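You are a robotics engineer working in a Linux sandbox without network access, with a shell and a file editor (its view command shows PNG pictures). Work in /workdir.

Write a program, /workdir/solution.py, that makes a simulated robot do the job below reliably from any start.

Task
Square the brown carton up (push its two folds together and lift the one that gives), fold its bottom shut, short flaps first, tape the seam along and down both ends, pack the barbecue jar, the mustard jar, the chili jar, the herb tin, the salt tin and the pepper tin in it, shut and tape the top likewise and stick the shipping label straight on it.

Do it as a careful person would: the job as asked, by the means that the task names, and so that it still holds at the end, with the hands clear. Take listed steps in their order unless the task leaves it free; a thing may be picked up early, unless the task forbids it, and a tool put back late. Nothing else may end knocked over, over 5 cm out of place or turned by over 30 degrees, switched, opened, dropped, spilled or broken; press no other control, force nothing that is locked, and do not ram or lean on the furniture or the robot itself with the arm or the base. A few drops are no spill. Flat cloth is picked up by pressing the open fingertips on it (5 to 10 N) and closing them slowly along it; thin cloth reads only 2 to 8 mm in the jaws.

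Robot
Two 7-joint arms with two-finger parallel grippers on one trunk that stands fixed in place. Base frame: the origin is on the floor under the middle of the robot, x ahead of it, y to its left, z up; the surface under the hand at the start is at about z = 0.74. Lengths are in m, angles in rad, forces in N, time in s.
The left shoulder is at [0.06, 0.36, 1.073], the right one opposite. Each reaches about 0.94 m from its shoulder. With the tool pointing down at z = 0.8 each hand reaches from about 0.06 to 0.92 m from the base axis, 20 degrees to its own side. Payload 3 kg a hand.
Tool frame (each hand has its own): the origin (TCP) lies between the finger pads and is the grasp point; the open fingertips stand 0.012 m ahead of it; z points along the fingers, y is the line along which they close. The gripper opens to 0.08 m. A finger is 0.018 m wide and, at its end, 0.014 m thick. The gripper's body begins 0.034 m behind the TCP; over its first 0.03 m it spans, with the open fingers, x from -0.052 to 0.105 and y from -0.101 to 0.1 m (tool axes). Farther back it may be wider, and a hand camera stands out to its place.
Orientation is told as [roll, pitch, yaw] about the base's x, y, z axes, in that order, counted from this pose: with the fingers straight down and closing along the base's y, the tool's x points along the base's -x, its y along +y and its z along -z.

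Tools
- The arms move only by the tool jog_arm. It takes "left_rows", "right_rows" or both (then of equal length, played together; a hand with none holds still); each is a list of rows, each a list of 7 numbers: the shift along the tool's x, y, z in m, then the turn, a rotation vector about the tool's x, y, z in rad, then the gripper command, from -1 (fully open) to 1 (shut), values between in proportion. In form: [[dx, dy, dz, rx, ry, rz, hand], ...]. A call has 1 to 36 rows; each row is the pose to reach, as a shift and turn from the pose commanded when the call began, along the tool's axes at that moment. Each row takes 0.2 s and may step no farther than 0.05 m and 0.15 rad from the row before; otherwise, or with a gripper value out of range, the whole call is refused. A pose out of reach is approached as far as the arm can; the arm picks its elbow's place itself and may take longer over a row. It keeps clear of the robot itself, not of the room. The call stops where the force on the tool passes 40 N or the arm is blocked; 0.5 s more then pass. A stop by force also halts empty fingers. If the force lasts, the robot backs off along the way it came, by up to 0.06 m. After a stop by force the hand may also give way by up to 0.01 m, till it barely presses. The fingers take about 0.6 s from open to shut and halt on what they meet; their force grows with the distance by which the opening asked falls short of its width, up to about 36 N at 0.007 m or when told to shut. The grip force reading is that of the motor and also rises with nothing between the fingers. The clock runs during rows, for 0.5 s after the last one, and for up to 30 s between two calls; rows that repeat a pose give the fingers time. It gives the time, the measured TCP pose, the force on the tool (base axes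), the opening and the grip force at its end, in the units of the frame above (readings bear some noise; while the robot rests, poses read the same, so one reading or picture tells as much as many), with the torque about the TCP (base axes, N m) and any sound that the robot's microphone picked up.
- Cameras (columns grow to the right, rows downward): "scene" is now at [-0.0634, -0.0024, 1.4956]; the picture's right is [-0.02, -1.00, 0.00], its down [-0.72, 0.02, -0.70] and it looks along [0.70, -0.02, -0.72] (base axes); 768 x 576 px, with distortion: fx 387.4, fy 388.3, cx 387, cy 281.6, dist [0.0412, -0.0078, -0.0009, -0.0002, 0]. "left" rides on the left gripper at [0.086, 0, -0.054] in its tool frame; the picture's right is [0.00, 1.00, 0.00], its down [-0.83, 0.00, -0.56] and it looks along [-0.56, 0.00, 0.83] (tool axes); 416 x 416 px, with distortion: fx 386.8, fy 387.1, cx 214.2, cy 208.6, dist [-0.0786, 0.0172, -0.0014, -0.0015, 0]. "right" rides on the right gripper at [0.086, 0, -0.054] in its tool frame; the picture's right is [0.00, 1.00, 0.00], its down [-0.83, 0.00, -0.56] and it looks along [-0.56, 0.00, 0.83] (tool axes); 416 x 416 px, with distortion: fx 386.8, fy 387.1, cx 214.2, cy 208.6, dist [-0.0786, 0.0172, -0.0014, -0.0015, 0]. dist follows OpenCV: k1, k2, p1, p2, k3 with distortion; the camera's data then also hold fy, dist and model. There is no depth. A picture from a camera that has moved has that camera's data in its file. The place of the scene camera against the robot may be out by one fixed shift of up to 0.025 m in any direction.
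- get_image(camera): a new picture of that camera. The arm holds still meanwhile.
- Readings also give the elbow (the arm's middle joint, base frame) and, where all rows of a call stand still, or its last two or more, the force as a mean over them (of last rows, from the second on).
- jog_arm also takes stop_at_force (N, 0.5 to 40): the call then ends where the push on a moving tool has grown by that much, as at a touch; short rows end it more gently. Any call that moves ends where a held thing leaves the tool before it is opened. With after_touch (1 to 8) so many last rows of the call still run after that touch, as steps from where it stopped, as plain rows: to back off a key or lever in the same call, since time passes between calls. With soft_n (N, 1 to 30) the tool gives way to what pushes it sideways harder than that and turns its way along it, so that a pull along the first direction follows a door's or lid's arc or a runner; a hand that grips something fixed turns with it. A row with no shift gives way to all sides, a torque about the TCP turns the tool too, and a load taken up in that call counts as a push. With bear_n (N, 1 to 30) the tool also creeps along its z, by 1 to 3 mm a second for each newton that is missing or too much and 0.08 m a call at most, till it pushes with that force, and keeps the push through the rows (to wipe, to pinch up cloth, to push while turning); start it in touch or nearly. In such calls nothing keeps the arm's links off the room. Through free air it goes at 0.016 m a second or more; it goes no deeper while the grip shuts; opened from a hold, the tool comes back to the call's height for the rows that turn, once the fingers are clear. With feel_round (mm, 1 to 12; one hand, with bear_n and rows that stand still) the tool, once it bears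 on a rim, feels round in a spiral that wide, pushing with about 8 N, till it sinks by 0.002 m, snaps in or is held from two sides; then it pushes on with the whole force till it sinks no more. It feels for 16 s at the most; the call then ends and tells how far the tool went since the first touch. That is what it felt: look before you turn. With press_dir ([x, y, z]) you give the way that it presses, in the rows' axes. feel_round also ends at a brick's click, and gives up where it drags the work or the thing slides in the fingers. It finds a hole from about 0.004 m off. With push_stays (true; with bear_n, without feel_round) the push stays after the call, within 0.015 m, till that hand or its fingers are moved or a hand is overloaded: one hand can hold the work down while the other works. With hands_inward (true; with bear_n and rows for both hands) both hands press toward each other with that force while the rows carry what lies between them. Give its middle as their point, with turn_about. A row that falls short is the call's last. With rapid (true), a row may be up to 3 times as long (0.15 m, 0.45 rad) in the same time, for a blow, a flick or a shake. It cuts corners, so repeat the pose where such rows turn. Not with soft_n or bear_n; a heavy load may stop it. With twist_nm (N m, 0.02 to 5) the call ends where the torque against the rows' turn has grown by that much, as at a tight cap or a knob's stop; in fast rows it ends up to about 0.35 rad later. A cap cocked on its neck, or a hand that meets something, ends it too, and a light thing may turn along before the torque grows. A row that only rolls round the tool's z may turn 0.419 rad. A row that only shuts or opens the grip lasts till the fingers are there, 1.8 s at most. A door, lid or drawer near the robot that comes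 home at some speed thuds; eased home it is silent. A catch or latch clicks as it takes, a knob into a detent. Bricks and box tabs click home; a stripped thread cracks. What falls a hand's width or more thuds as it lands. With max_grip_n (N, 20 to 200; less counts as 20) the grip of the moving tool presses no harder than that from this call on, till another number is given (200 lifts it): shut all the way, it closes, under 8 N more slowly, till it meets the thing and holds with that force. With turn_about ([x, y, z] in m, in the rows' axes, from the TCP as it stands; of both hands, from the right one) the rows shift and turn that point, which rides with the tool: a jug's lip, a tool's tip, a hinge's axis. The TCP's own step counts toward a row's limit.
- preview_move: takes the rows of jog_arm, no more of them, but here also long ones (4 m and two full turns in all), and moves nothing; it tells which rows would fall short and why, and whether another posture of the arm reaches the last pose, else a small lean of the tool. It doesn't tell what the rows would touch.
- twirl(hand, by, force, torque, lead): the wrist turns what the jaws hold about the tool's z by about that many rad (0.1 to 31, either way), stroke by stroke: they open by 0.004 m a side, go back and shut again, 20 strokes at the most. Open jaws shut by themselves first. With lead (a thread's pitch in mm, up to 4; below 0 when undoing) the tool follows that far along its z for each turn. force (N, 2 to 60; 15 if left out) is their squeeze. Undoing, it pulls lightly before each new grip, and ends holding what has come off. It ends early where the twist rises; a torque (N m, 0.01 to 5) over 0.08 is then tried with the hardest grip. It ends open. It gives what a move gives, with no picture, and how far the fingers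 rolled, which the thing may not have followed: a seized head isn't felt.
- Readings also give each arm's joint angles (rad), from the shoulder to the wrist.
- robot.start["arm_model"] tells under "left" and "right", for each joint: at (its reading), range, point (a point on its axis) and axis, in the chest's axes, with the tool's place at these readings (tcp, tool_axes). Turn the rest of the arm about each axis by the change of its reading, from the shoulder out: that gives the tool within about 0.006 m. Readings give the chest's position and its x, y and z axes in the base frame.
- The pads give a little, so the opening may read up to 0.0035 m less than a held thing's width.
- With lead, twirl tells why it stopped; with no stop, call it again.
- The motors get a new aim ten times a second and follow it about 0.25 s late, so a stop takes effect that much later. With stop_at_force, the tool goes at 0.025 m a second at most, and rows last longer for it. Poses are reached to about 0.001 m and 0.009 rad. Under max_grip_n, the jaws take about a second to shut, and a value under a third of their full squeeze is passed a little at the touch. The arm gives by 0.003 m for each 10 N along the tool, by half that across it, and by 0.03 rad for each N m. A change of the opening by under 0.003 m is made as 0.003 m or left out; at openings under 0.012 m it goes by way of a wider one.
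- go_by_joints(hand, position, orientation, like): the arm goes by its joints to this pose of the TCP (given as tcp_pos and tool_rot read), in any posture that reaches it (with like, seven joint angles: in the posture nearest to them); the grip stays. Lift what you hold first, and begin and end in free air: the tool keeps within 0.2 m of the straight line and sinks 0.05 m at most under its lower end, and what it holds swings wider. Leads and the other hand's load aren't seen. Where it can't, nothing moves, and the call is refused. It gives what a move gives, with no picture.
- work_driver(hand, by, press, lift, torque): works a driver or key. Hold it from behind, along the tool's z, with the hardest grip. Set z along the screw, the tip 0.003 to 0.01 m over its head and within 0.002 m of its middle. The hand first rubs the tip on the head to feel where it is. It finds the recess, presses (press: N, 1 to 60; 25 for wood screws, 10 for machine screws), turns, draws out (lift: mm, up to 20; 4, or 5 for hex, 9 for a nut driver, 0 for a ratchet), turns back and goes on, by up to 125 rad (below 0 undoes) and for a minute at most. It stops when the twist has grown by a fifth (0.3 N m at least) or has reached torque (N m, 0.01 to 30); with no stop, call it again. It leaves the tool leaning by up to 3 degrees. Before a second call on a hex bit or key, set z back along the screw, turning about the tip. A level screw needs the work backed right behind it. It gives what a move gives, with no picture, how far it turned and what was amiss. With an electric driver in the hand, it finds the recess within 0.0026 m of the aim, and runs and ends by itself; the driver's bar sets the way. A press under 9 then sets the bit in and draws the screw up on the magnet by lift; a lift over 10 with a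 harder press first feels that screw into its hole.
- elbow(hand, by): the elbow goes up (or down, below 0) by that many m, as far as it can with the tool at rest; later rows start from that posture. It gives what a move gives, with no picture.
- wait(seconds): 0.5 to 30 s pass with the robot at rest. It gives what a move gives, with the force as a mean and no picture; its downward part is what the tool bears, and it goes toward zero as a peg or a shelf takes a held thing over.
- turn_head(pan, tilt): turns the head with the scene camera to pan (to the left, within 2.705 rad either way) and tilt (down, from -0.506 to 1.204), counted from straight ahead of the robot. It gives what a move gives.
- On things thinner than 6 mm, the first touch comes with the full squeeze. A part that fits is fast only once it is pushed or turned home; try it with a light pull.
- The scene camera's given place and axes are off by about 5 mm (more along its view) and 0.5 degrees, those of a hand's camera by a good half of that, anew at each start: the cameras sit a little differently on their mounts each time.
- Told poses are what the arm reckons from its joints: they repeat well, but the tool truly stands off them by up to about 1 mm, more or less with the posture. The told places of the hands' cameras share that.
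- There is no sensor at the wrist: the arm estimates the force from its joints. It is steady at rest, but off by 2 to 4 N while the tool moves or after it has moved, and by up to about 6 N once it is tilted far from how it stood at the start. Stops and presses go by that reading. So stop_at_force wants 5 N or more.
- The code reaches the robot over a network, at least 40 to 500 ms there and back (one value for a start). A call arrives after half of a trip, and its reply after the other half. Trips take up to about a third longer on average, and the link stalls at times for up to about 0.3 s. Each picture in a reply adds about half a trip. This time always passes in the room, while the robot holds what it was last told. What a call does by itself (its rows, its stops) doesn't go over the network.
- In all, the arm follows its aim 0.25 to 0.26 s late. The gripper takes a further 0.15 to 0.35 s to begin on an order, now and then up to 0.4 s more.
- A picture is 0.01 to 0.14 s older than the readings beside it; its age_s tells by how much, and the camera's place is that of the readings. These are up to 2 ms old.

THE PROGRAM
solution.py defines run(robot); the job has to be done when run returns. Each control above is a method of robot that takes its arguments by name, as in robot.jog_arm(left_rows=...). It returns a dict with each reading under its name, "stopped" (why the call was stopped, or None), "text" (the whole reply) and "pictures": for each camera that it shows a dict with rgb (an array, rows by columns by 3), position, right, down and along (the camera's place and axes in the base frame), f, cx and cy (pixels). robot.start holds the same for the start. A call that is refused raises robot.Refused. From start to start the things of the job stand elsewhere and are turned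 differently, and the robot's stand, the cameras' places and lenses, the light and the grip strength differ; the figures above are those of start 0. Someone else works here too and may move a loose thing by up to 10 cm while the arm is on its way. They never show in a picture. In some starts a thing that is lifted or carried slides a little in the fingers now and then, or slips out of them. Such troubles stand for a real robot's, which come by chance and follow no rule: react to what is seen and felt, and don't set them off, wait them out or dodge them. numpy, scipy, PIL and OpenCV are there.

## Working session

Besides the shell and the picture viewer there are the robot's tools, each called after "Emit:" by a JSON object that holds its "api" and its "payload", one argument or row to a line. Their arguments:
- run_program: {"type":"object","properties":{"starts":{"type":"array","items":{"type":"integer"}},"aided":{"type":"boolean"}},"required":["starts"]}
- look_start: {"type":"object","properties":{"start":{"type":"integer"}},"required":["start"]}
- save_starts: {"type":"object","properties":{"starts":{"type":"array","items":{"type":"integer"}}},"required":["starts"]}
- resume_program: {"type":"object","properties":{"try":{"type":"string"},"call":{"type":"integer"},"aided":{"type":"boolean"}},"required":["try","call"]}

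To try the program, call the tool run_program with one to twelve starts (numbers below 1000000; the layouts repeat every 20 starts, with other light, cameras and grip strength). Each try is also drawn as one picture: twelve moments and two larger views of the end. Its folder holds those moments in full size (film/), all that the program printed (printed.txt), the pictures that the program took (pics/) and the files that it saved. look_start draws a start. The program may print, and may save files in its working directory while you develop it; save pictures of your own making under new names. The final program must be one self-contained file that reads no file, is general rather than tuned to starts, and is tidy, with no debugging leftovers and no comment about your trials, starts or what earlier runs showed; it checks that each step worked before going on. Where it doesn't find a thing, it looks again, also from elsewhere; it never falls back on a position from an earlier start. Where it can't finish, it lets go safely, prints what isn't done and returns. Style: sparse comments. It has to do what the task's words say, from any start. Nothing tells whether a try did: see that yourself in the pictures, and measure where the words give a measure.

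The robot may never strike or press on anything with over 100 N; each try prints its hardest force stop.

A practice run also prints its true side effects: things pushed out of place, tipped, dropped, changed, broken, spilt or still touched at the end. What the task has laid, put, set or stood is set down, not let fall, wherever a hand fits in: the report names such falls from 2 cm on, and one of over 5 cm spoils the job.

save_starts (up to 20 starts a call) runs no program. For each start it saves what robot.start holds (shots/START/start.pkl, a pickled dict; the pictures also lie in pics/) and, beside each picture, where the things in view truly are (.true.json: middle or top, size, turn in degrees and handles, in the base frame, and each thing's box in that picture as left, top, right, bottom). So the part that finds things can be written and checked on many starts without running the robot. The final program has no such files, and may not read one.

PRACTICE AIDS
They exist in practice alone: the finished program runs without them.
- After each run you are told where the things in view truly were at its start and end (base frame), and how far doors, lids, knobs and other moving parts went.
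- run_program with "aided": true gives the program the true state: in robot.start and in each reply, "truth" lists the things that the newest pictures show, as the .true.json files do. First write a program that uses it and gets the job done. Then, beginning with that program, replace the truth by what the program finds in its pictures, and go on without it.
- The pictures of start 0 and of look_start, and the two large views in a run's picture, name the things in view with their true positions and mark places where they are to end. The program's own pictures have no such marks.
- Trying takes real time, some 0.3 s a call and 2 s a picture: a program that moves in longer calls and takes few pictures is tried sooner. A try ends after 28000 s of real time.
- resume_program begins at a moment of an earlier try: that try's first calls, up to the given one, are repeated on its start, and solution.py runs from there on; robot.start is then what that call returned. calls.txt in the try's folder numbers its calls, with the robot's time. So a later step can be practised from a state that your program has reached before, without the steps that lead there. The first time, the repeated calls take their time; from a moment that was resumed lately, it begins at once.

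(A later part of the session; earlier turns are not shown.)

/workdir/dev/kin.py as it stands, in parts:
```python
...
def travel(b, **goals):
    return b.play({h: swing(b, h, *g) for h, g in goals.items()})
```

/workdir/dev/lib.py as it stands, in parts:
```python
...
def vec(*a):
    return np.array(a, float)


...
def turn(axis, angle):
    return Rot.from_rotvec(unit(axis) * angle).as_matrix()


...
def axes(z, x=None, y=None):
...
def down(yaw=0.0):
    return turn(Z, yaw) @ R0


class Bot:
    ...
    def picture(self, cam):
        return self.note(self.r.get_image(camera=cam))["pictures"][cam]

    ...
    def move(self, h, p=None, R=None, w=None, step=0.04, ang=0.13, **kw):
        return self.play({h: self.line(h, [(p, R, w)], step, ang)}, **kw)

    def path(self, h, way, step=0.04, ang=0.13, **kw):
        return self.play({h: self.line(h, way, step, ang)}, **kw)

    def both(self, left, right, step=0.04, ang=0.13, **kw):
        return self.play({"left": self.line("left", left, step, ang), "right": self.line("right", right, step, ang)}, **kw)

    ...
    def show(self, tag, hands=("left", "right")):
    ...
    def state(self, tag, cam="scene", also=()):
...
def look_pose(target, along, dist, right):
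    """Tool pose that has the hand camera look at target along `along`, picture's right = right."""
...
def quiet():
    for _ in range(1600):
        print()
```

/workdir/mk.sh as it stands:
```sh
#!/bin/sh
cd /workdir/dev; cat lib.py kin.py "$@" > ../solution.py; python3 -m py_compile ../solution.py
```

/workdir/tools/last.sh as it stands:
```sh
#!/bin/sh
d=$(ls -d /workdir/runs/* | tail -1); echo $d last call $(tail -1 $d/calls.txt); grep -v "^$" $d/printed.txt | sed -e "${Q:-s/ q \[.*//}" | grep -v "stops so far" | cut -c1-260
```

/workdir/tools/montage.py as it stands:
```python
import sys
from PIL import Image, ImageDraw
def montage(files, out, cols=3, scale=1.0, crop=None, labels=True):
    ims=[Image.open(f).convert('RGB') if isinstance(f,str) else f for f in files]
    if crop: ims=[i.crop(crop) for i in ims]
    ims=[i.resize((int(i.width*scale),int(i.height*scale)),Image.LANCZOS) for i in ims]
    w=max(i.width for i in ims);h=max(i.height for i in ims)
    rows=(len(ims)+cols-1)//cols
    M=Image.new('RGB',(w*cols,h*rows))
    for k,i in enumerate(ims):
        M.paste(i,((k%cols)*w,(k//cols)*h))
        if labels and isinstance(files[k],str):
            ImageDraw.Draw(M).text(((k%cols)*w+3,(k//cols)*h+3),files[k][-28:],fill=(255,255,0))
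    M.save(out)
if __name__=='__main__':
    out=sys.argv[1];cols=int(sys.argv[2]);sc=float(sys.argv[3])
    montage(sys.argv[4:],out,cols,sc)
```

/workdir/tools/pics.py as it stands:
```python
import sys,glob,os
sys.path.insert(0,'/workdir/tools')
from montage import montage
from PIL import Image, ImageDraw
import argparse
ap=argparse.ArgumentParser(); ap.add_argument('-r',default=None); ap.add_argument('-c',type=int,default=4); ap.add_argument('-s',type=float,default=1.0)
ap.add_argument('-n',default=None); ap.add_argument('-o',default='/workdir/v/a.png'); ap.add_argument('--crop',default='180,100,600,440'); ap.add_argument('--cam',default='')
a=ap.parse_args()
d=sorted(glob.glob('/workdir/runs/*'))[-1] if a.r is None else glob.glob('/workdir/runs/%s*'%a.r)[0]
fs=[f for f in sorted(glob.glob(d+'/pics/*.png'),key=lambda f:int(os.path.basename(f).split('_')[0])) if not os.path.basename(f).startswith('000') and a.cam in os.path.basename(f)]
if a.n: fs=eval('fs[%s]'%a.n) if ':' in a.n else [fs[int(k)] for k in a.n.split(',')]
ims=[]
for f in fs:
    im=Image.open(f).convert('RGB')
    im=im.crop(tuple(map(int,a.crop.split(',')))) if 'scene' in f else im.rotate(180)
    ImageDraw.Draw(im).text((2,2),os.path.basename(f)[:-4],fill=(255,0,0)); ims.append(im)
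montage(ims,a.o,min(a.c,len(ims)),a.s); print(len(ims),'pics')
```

Emit:
{"api": "resume_program", "payload": {
  "try": "032_start4",
  "call": 207,
  "aided": true
}}

```text
start 4: the program ran to its end; ended at 627 s after 34 calls; force stops 0; side effects: none; picture: runs/033_start4/film.png
truly, at the start (base frame, m): brown carton middle [0.585, 0.035, 0.742], turned -90.0 degrees; barbecue jar middle [0.671, 0.405, 0.777], turned -100.0 degrees; brown carton inside top [0.54, 0.035, 0.828], turned -90.0 degrees; mustard jar middle [0.768, 0.135, 0.777], turned 111.0 degrees; chili jar middle [0.772, -0.035, 0.777], turned 102.0 degrees; herb tin middle [0.582, 0.281, 0.769], turned 166.0 degrees; salt tin middle [0.483, 0.392, 0.769], turned 5.0 degrees; pepper tin middle [0.716, 0.299, 0.769], turned 125.0 degrees; shipping label middle [0.66, -0.51, 0.815], turned -90.0 degrees; brown carton back wall middle [0.585, -0.135, 0.752], turned to 178.0 degrees (shut 90.0, open 0.0); brown carton back bottom flap middle [0.491, -0.135, 0.752], turned to 0.0 degrees (shut 90.0, open 0.0); brown carton back top flap middle [0.679, -0.135, 0.752], turned to 0.0 degrees (shut 90.0, open 0.0); brown carton right bottom flap middle [0.495, -0.17, 0.745], turned to -0.0 degrees (shut 90.0, open 0.0); red tape gun middle [0.584, -0.361, 0.769], turned 10.0 degrees; brown carton left wall middle [0.585, 0.07, 0.749], turned to 2.0 degrees (shut 90.0, open 0.0); brown carton front bottom flap middle [0.491, 0.035, 0.742], turned to 0.0 degrees (shut 90.0, open 0.0)
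truly, at the end (base frame, m): brown carton middle [0.501, 0.068, 0.876], turned -142.0 degrees; brown carton inside top [0.554, -0.001, 0.921], turned -142.0 degrees; mustard jar middle [0.768, 0.135, 0.777], turned 111.0 degrees; chili jar middle [0.772, -0.035, 0.777], turned 102.0 degrees; herb tin middle [0.583, 0.307, 0.769], turned 167.0 degrees; salt tin middle [0.483, 0.392, 0.769], turned 5.0 degrees; pepper tin middle [0.716, 0.299, 0.769], turned 125.0 degrees; shipping label middle [0.66, -0.51, 0.815], turned -90.0 degrees; brown carton back wall middle [0.601, -0.074, 0.876], turned to 92.2 degrees (shut 90.0, open 0.0); brown carton front bottom flap middle [0.527, 0.034, 0.927], turned to 90.1 degrees (shut 90.0, open 0.0); brown carton back bottom flap middle [0.575, -0.039, 0.927], turned to 90.0 degrees (shut 90.0, open 0.0); brown carton back top flap middle [0.601, -0.073, 0.783], turned to 0.7 degrees (shut 90.0, open 0.0); brown carton front top flap middle [0.501, 0.068, 0.783], turned to 0.6 degrees (shut 90.0, open 0.0); brown carton left bottom flap middle [0.613, 0.046, 0.923], turned to 89.8 degrees (shut 90.0, open 0.0); brown carton right bottom flap middle [0.49, -0.052, 0.923], turned to 89.8 degrees (shut 90.0, open 0.0); brown carton left wall middle [0.648, 0.071, 0.876], turned to 87.8 degrees (shut 90.0, open 0.0)
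truly, parts that move: brown carton back wall turns from 90 (shut) to 0 (open) degrees: 178 at the start, 92.2 to 178 on the way, 92.2 at the end; brown carton back bottom flap turns from 90 (shut) to 0 (open) degrees: 0 at the start, 0 to 90.2 on the way, 90 at the end; brown carton back top flap turns from 90 (shut) to 0 (open) degrees: 0 at the start, 0 to 0.7 on the way, 0.7 at the end; brown carton right bottom flap turns from 90 (shut) to 0 (open) degrees: -0 at the start, -0 to 89.9 on the way, 89.8 at the end; brown carton left wall turns from 90 (shut) to 0 (open) degrees: 2 at the start, 2 to 87.8 on the way, 87.8 at the end; brown carton front bottom flap turns from 90 (shut) to 0 (open) degrees: 0 at the start, 0 to 90.2 on the way, 90.1 at the end; brown carton front top flap turns from 90 (shut) to 0 (open) degrees: -0.2 at the start, -0.6 to 1.3 on the way, 0.6 at the end; brown carton right wall turns from 90 (shut) to 0 (open) degrees: 87.8 at the start, 87.8 to 87.8 on the way, 87.8 at the end
 [-0.05, 0.05, -0.11] w 0.0699 gf 0.0 q [-0.7  1.5  1.2  1.5  0.   1.4  1.2]
   > stops so far: 5, the hardest at 46 N
## up t=615.8 backW=92.2; bbf=90.1; brown carton [0.502, 0.068, 0.895] y-143.0 t89; fbf=90.2; ftf=-0.4; inside [0.555, -0.001, 0.941] y-143.0 tNone; lbf=89.9; leftW=87.8; ltf=-0; rbf=89.9; rightW=87.8; rtf=-0.4
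== pinched 0 t=621.7 stopped: None
   l [0.492 0.077 0.89 ] e [-3  5  0] r0.00 F [-12.6  14.6   4.4] T [-0.46, -0.06, -0.09] w 0.0699 gf 0.0 q [0.1 0.3 0.2 2.6 2.6 1.4 0. ]
   r [ 0.614 -0.083  0.89 ] e [ 5 -7  0] r0.01 F [  8.8 -14.4  -2.7] T [-0.01, -0.13, -0.28] w 0.0699 gf 0.0 q [-0.6  1.5  1.1  1.4  0.2  1.5  1.1]
   > stops so far: 5, the hardest at 46 N
## up t=623.3 backW=92.2; bbf=90; brown carton [0.502, 0.068, 0.894] y-143.0 t90; fbf=90.1; ftf=0.3; inside [0.554, -0.001, 0.94] y-143.0 tNone; lbf=89.9; leftW=87.8; ltf=-0; rbf=89.9; rightW=87.8; rtf=-0.3
```

```bash
cd /workdir; tools/last.sh | sed 's/; fbf.*//'
```

```text
/workdir/runs/033_start4 last call 241 626.7 s jog_arm
== gun down t=585.0 stopped: None
   r [ 0.533 -0.387  0.769] e [-1  0  0] r0.00 F [-1.8  0.5 -3.4] T [-0.44, 0.26, 0.06] w 0.0219 gf 34.1
## parked t=588.6 backW=92.2; brown carton [0.501, 0.068, 0.876] y-142.0 t90
== beside t=595.5 stopped: None
   l [0.475 0.099 0.893] e [0 1 0] r0.01 F [-0.2  2.9  0.7] T [-0.27, 0.06, -0.1] w 0.0699 gf 0.2
   r [ 0.629 -0.102  0.893] e [0 1 0] r0.00 F [ 0.4 -2.6 -1.4] T [-0.37, -0.19, -0.32] w 0.0699 gf 0.0
## beside t=595.5 backW=92.2; bbf=90.2; brown carton [0.501, 0.068, 0.876] y-142.0 t90
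== pinched 25 t=598.9 stopped: None
   l [0.49  0.08  0.894] e [-3  5 -1] r0.01 F [-9.4 12.5  1.1] T [-0.23, 0.14, -0.05] w 0.0699 gf 0.0
   r [ 0.616 -0.084  0.896] e [ 5 -6  1] r0.01 F [ 10.2 -11.3  -2.4] T [0.04, 0.07, -0.02] w 0.0699 gf 0.1
## up t=600.5 backW=92.2; bbf=90.1; brown carton [0.502, 0.068, 0.876] y-143.0 t90
== pinched 15 t=606.6 stopped: None
   l [0.491 0.079 0.894] e [-3  5  0] r0.00 F [-9.1 14.2  2.6] T [-0.59, -0.05, -0.25] w 0.0699 gf 0.1
   r [ 0.615 -0.084  0.893] e [ 5 -6  0] r0.00 F [  9.5 -13.2  -2.8] T [0.19, 0.04, -0.26] w 0.0699 gf 0.0
## up t=608.2 backW=92.2; bbf=90.1; brown carton [0.502, 0.068, 0.895] y-143.0 t89
== pinched 8 t=614.2 stopped: None
   l [0.491 0.078 0.892] e [-3  5  0] r0.01 F [-10.4  13.5   4.2] T [-0.3, 0.14, -0.15] w 0.0699 gf 0.1
   r [ 0.615 -0.084  0.892] e [ 5 -7  0] r0.00 F [ 10.1 -12.8  -2.5] T [-0.05, 0.05, -0.11] w 0.0699 gf 0.0
## up t=615.8 backW=92.2; bbf=90.1; brown carton [0.502, 0.068, 0.895] y-143.0 t89
== pinched 0 t=621.7 stopped: None
   l [0.492 0.077 0.89 ] e [-3  5  0] r0.00 F [-12.6  14.6   4.4] T [-0.46, -0.06, -0.09] w 0.0699 gf 0.0
   r [ 0.614 -0.083  0.89 ] e [ 5 -7  0] r0.01 F [  8.8 -14.4  -2.7] T [-0.01, -0.13, -0.28] w 0.0699 gf 0.0
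## up t=623.3 backW=92.2; bbf=90; brown carton [0.502, 0.068, 0.894] y-143.0 t90
```

```bash
cd /workdir
cat > dev/e20.py <<'E'

def run(robot):
    b = Bot(robot); b.w = {"left": 0.07, "right": 0.07}
    d = turn(Z, np.radians(37.5)) @ X; side = np.cross(Z, d)
    b.both([(b.p["left"] + side * 0.03 + Z * 0.2,)], [(b.p["right"] - side * 0.03 + Z * 0.2,)])
    travel(b, right=(vec(0.55, -0.45, 1.05), down(), 0.08), left=(vec(0.45, 0.3, 1.1), down(), 0.07))
    T = vec(0.64, -0.51, 0.81)
    for tgt, al, dist, rt in ((T + X * 0.03, (0, 0, -1), 0.22, Y), (T, (1, 0, -0.5), 0.2, Y), (T, (0, -1, -0.35), 0.2, X), (T, (0.2, 1, -0.3), 0.2, -X)):
        p, R = look_pose(tgt, al, dist, rt)
        b.move("right", b.p["right"] + Z * 0.08)
        travel(b, right=(p + Z * 0.08, R, 0.08)); b.move("right", p); b.show("look", ["right"]); b.picture("right")
    b.move("right", b.p["right"] + Z * 0.1)
    travel(b, right=(vec(0.55, -0.45, 1.05), down(), 0.08))
    quiet()
E
./mk.sh e20.py
```

```text
(no output)
```

Emit:
{"api": "resume_program", "payload": {
  "try": "033_start4",
  "call": 241,
  "aided": true
}}

```text
start 4: the program ran to its end; ended at 665 s after 20 calls; force stops 0; side effects: none; picture: runs/034_start4/film.png
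truly, at the start (base frame, m): brown carton middle [0.585, 0.035, 0.742], turned -90.0 degrees; barbecue jar middle [0.671, 0.405, 0.777], turned -100.0 degrees; brown carton inside top [0.54, 0.035, 0.828], turned -90.0 degrees; mustard jar middle [0.768, 0.135, 0.777], turned 111.0 degrees; chili jar middle [0.772, -0.035, 0.777], turned 102.0 degrees; herb tin middle [0.582, 0.281, 0.769], turned 166.0 degrees; salt tin middle [0.483, 0.392, 0.769], turned 5.0 degrees; pepper tin middle [0.716, 0.299, 0.769], turned 125.0 degrees; shipping label middle [0.66, -0.51, 0.815], turned -90.0 degrees; brown carton back wall middle [0.585, -0.135, 0.752], turned to 178.0 degrees (shut 90.0, open 0.0); brown carton back bottom flap middle [0.491, -0.135, 0.752], turned to 0.0 degrees (shut 90.0, open 0.0); brown carton back top flap middle [0.679, -0.135, 0.752], turned to 0.0 degrees (shut 90.0, open 0.0); brown carton right bottom flap middle [0.495, -0.17, 0.745], turned to -0.0 degrees (shut 90.0, open 0.0); red tape gun middle [0.584, -0.361, 0.769], turned 10.0 degrees; brown carton left wall middle [0.585, 0.07, 0.749], turned to 2.0 degrees (shut 90.0, open 0.0); brown carton front bottom flap middle [0.491, 0.035, 0.742], turned to 0.0 degrees (shut 90.0, open 0.0)
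truly, at the end (base frame, m): brown carton middle [0.501, 0.068, 0.876], turned -142.0 degrees; barbecue jar middle [0.671, 0.405, 0.777], turned -100.0 degrees; brown carton inside top [0.554, -0.001, 0.921], turned -142.0 degrees; mustard jar middle [0.768, 0.135, 0.777], turned 111.0 degrees; chili jar middle [0.772, -0.035, 0.777], turned 102.0 degrees; herb tin middle [0.583, 0.307, 0.769], turned 167.0 degrees; salt tin middle [0.483, 0.392, 0.769], turned 5.0 degrees; pepper tin middle [0.716, 0.299, 0.769], turned 125.0 degrees; shipping label middle [0.66, -0.51, 0.815], turned -90.0 degrees; red tape gun middle [0.585, -0.36, 0.769], turned 10.0 degrees; label feeder middle [0.686, -0.51, 0.777], turned -90.0 degrees; brown carton front bottom flap middle [0.527, 0.034, 0.927], turned to 90.1 degrees (shut 90.0, open 0.0); brown carton left bottom flap middle [0.613, 0.046, 0.923], turned to 89.8 degrees (shut 90.0, open 0.0); brown carton left wall middle [0.648, 0.071, 0.876], turned to 87.8 degrees (shut 90.0, open 0.0); brown carton right bottom flap middle [0.49, -0.052, 0.923], turned to 89.8 degrees (shut 90.0, open 0.0); brown carton front top flap middle [0.501, 0.068, 0.783], turned to 0.6 degrees (shut 90.0, open 0.0)
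truly, parts that move: brown carton back wall turns from 90 (shut) to 0 (open) degrees: 178 at the start, 92.2 to 178 on the way, 92.2 at the end; brown carton back bottom flap turns from 90 (shut) to 0 (open) degrees: 0 at the start, 0 to 90.2 on the way, 90 at the end; brown carton back top flap turns from 90 (shut) to 0 (open) degrees: 0 at the start, 0 to 0 on the way, 0 at the end; brown carton right bottom flap turns from 90 (shut) to 0 (open) degrees: -0 at the start, -0 to 89.9 on the way, 89.8 at the end; brown carton left wall turns from 90 (shut) to 0 (open) degrees: 2 at the start, 2 to 87.8 on the way, 87.8 at the end; brown carton front bottom flap turns from 90 (shut) to 0 (open) degrees: 0 at the start, 0 to 90.2 on the way, 90.1 at the end; brown carton left bottom flap turns from 90 (shut) to 0 (open) degrees: 89.9 at the start, 89.8 to 89.9 on the way, 89.8 at the end; brown carton left top flap turns from 90 (shut) to 0 (open) degrees: -0 at the start, -0 to -0 on the way, -0 at the end
== look t=639.8 stopped: None
   r [ 0.711 -0.511  0.937] e [ 0 -1  0] r0.00 F [-1.2 -1.4 -1.2] T [-0.02, -0.21, -0.36] w 0.0798 gf 0.1 q [-0.5  1.2  0.7  0.7 -0.5  2.  -0. ]
   > stops so far: 5, the hardest at 46 N
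== look t=645.6 stopped: None
   r [ 0.562 -0.51   0.894] e [0 0 0] r0.01 F [-0.4  0.9  0. ] T [-0.54, -0.02, -0.05] w 0.0798 gf 0.0 q [-1.1  0.3  0.7  2.6 -0.4 -0.1 -0.1]
   > stops so far: 5, the hardest at 46 N
== look t=652.3 stopped: None
   r [ 0.64  -0.423  0.884] e [0 0 0] r0.01 F [-0.4 -1.3  0.3] T [-0.42, 0.03, 0.03] w 0.0798 gf 0.1 q [ 0.5  0.5 -0.5  2.1 -0.6  0.8  2.1]
   > stops so far: 5, the hardest at 46 N
== look t=660.3 stopped: None
   r [ 0.62  -0.599  0.879] e [0 0 0] r0.00 F [-0.1  1.  -0.6] T [-0.55, 0.04, -0.09] w 0.0798 gf 0.0 q [-0.6  0.6  0.   1.8  0.7  1.1 -2.4]
   > stops so far: 5, the hardest at 46 N
```

```bash
cd /workdir; tools/last.sh | sed 's/; fbf.*//'; python3 tools/pics.py -c 2 -s 1.5 -n=-4:
```

```text
/workdir/runs/034_start4 last call 261 664.7 s jog_arm
== look t=639.8 stopped: None
   r [ 0.711 -0.511  0.937] e [ 0 -1  0] r0.00 F [-1.2 -1.4 -1.2] T [-0.02, -0.21, -0.36] w 0.0798 gf 0.1
== look t=645.6 stopped: None
   r [ 0.562 -0.51   0.894] e [0 0 0] r0.01 F [-0.4  0.9  0. ] T [-0.54, -0.02, -0.05] w 0.0798 gf 0.0
== look t=652.3 stopped: None
   r [ 0.64  -0.423  0.884] e [0 0 0] r0.01 F [-0.4 -1.3  0.3] T [-0.42, 0.03, 0.03] w 0.0798 gf 0.1
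== look t=660.3 stopped: None
   r [ 0.62  -0.599  0.879] e [0 0 0] r0.00 F [-0.1  1.  -0.6] T [-0.55, 0.04, -0.09] w 0.0798 gf 0.0
4 pics
```

View /workdir/v/a.png

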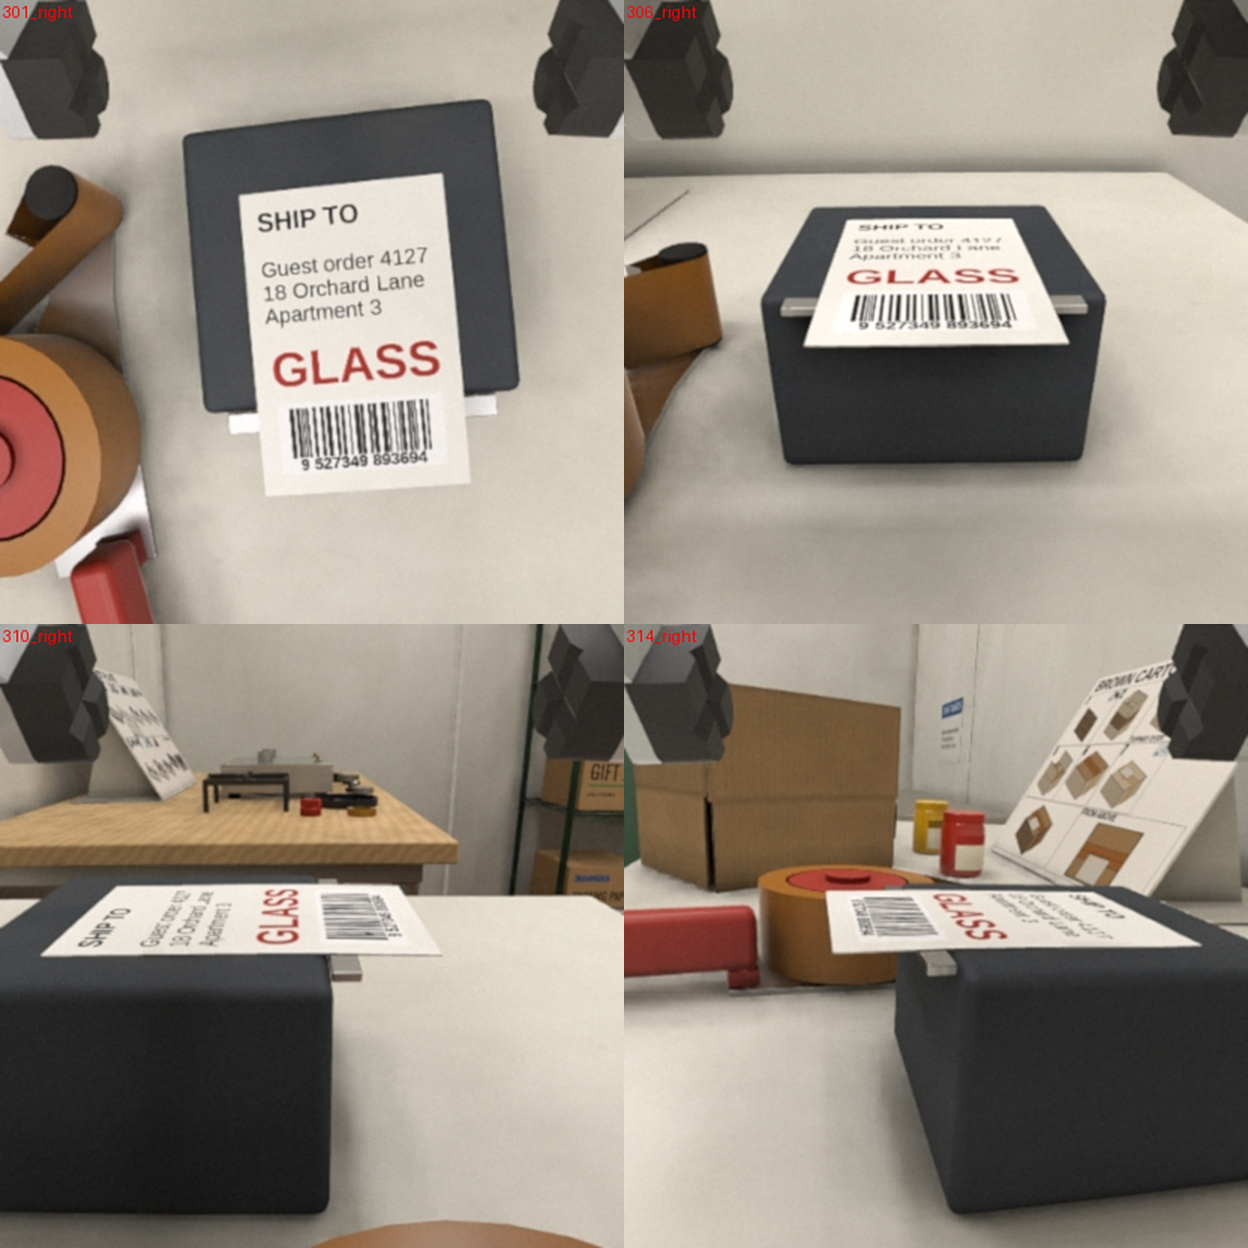

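```bash
cd /workdir && ls runs/002_start1/pics runs/003_start0/pics runs/004_start3/pics | grep png | tr '\n' ' '; cat > dev/e21.py <<'E'

def run(robot):
    b = Bot(robot); b.w = {"left": 0.07, "right": 0.08}
    E = vec(0.603, -0.51, 0.815); a = X
    p = np.radians(40)
    z = a * np.cos(p) - Z * np.sin(p)
    R = axes(z, x=np.cross(Z, a))
    P = E + a * 0.007 + Z * 0.007
    travel(b, right=(P - z * 0.05 + Z * 0.08, R, 0.04), left=look_pose(vec(0.93, 0.02, 0.82), (1, -0.05, -0.75), 0.2, Y)); b.picture("left")
    b.path("right", [(P - a * 0.05,), (P,)], step=0.02); b.show("at", ["right"]); b.picture("right")
    b.path("right", [(P, R, 0.03), (P, R, 0.02), (P, R, 0.01), (P, R, 0.0), (P, R, 0.0), (P, R, 0.0)]); b.show("shut", ["right"]); b.picture("right"); b.state("shut", also=["shipping label"])
    b.move("right", P + Z * 0.02 - a * 0.005, step=0.004); b.show("up", ["right"]); b.picture("right"); b.state("up", also=["shipping label"])
    b.move("right", P + Z * 0.06 - a * 0.01, step=0.008); b.show("up", ["right"]); b.picture("right"); b.state("up", also=["shipping label"])
    b.move("right", P + Z * 0.16 - a * 0.02, step=0.01); b.show("up", ["right"]); b.picture("right"); b.state("up", also=["shipping label"])
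    quiet()
E
./mk.sh e21.py
```

```text
000_left.png 000_right.png 000_scene.png 000_left.png 000_right.png 000_scene.png 002_scene.png 004_scene.png 007_right.png 010_right.png 012_right.png 015_right.png 017_right.png 020_right.png 022_right.png 024_right.png 000_left.png 000_right.png 000_scene.png 004_left.png 006_left.png 009_left.png 011_left.png 014_left.png 019_right.png 022_right.png 024_right.png 026_right.png 028_right.png 031_right.png 033_right.png 
```

Emit:
{"api": "resume_program", "payload": {
  "try": "034_start4",
  "call": 261,
  "aided": true
}}

```text
start 4: the program ran to its end; ended at 682 s after 16 calls; force stops 0; side effects: mo label is still touched; picture: runs/035_start4/film.png
truly, at the start (base frame, m): brown carton middle [0.585, 0.035, 0.742], turned -90.0 degrees; barbecue jar middle [0.671, 0.405, 0.777], turned -100.0 degrees; brown carton inside top [0.54, 0.035, 0.828], turned -90.0 degrees; mustard jar middle [0.768, 0.135, 0.777], turned 111.0 degrees; chili jar middle [0.772, -0.035, 0.777], turned 102.0 degrees; herb tin middle [0.582, 0.281, 0.769], turned 166.0 degrees; salt tin middle [0.483, 0.392, 0.769], turned 5.0 degrees; pepper tin middle [0.716, 0.299, 0.769], turned 125.0 degrees; shipping label middle [0.66, -0.51, 0.815], turned -90.0 degrees; brown carton back wall middle [0.585, -0.135, 0.752], turned to 178.0 degrees (shut 90.0, open 0.0); brown carton back bottom flap middle [0.491, -0.135, 0.752], turned to 0.0 degrees (shut 90.0, open 0.0); brown carton back top flap middle [0.679, -0.135, 0.752], turned to 0.0 degrees (shut 90.0, open 0.0); brown carton right bottom flap middle [0.495, -0.17, 0.745], turned to -0.0 degrees (shut 90.0, open 0.0); red tape gun middle [0.584, -0.361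, 0.769], turned 10.0 degrees; brown carton left wall middle [0.585, 0.07, 0.749], turned to 2.0 degrees (shut 90.0, open 0.0); brown carton front bottom flap middle [0.491, 0.035, 0.742], turned to 0.0 degrees (shut 90.0, open 0.0)
truly, at the end (base frame, m): brown carton middle [0.501, 0.068, 0.876], turned -142.0 degrees; brown carton inside top [0.554, -0.001, 0.921], turned -142.0 degrees; mustard jar middle [0.768, 0.135, 0.777], turned 111.0 degrees; herb tin middle [0.583, 0.307, 0.769], turned 167.0 degrees; salt tin middle [0.483, 0.392, 0.769], turned 5.0 degrees; shipping label middle [0.627, -0.511, 0.938], turned -90.0 degrees; leaflet middle [0.964, -0.05, 0.873], turned -90.0 degrees; label feeder middle [0.686, -0.51, 0.777], turned -90.0 degrees; red tape gun middle [0.585, -0.36, 0.769], turned 10.0 degrees; brown carton back wall middle [0.601, -0.074, 0.876], turned to 92.2 degrees (shut 90.0, open 0.0); brown carton back bottom flap middle [0.575, -0.039, 0.927], turned to 90.0 degrees (shut 90.0, open 0.0); brown carton front bottom flap middle [0.527, 0.034, 0.927], turned to 90.1 degrees (shut 90.0, open 0.0); brown carton right bottom flap middle [0.49, -0.052, 0.923], turned to 89.8 degrees (shut 90.0, open 0.0); brown carton front top flap middle [0.501, 0.068, 0.783], turned to 0.6 degrees (shut 90.0, open 0.0); brown carton right wall middle [0.454, -0.077, 0.876], turned to 87.8 degrees (shut 90.0, open 0.0); brown carton right top flap middle [0.454, -0.077, 0.787], turned to -0.3 degrees (shut 90.0, open 0.0)
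truly, parts that move: brown carton back wall turns from 90 (shut) to 0 (open) degrees: 178 at the start, 92.2 to 178 on the way, 92.2 at the end; brown carton back bottom flap turns from 90 (shut) to 0 (open) degrees: 0 at the start, 0 to 90 on the way, 90 at the end; brown carton back top flap turns from 90 (shut) to 0 (open) degrees: 0 at the start, 0 to 0 on the way, 0 at the end; brown carton right bottom flap turns from 90 (shut) to 0 (open) degrees: -0 at the start, -0 to 89.8 on the way, 89.8 at the end; brown carton left wall turns from 90 (shut) to 0 (open) degrees: 2 at the start, 2 to 2 on the way, 2 at the end; brown carton front bottom flap turns from 90 (shut) to 0 (open) degrees: 0 at the start, 0 to 90.1 on the way, 90.1 at the end; brown carton front top flap turns from 90 (shut) to 0 (open) degrees: 0.6 at the start, 0.6 to 0.6 on the way, 0.6 at the end; brown carton right wall turns from 90 (shut) to 0 (open) degrees: 87.8 at the start, 87.8 to 87.8 on the way, 87.8 at the end
.828] y-90.0 t1
== up t=678.7 stopped: None
   r [ 0.599 -0.51   0.881] e [-1  0 -1] r0.01 F [ 0.9 -0.5 -1.2] T [-0.44, 0.04, -0.07] w 0.0003 gf 32.5 q [-0.2  0.3 -0.1  2.3  2.5  0.3 -1.1]
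   > stops so far: 5, the hardest at 46 N
## up t=678.7 backW=92.2; bbf=90; brown carton [0.501, 0.068, 0.876] y-142.0 t90; fbf=90.1; ftf=0.6; inside [0.554, -0.001, 0.921] y-142.0 tNone; rbf=89.8; rightW=87.8; rtf=-0.3; shipping label [0.646, -0.511, 0.848] y-90.0 t36
== up t=681.8 stopped: None
   r [ 0.59  -0.509  0.982] e [0 1 0] r0.01 F [ 1.3 -2.2  0.3] T [-0.18, -0.08, -0.02] w 0.0003 gf 32.6 q [-0.2  0.  -0.   2.3  2.2  0.2 -0.7]
   > stops so far: 5, the hardest at 46 N
## up t=681.8 backW=92.2; bbf=90; brown carton [0.501, 0.068, 0.876] y-142.0 t90; fbf=90.1; ftf=0.6; inside [0.554, -0.001, 0.921] y-142.0 tNone; rbf=89.8; rightW=87.8; rtf=-0.3; shipping label [0.627, -0.511, 0.938] y-90.0 t52
```

```bash
cd /workdir; tools/last.sh | sed 's/backW.*; \(label\|ship\)/\1/'; python3 tools/pics.py -c 4 -s 1 -n=-10: --crop 420,130,700,410
```

```text
/workdir/runs/035_start4 last call 277 682.0 s get_image
== at t=671.6 stopped: None
   r [ 0.61  -0.51   0.822] e [0 0 0] r0.00 F [-1.1  1.  -0.4] T [-0.78, -0.31, -0.27] w 0.0399 gf 0.0
== shut t=674.6 stopped: None
   r [ 0.607 -0.509  0.828] e [-3  1  6] r0.01 F [-9.6  3.5 15.2] T [-0.65, -0.32, -0.44] w 0.0048 gf 34.1
## shut t=674.6 shipping label [0.661, -0.51, 0.821] y-90.0 t0
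== up t=676.6 stopped: None
   r [ 0.605 -0.509  0.84 ] e [ 0  1 -2] r0.01 F [ 4.   2.1 -5.8] T [-0.66, 0.16, -0.38] w 0.0003 gf 32.8
## up t=676.6 shipping label [0.657, -0.51, 0.828] y-90.0 t1
== up t=678.7 stopped: None
   r [ 0.599 -0.51   0.881] e [-1  0 -1] r0.01 F [ 0.9 -0.5 -1.2] T [-0.44, 0.04, -0.07] w 0.0003 gf 32.5
## up t=678.7 shipping label [0.646, -0.511, 0.848] y-90.0 t36
== up t=681.8 stopped: None
   r [ 0.59  -0.509  0.982] e [0 1 0] r0.01 F [ 1.3 -2.2  0.3] T [-0.18, -0.08, -0.02] w 0.0003 gf 32.6
## up t=681.8 shipping label [0.627, -0.511, 0.938] y-90.0 t52
10 pics
```

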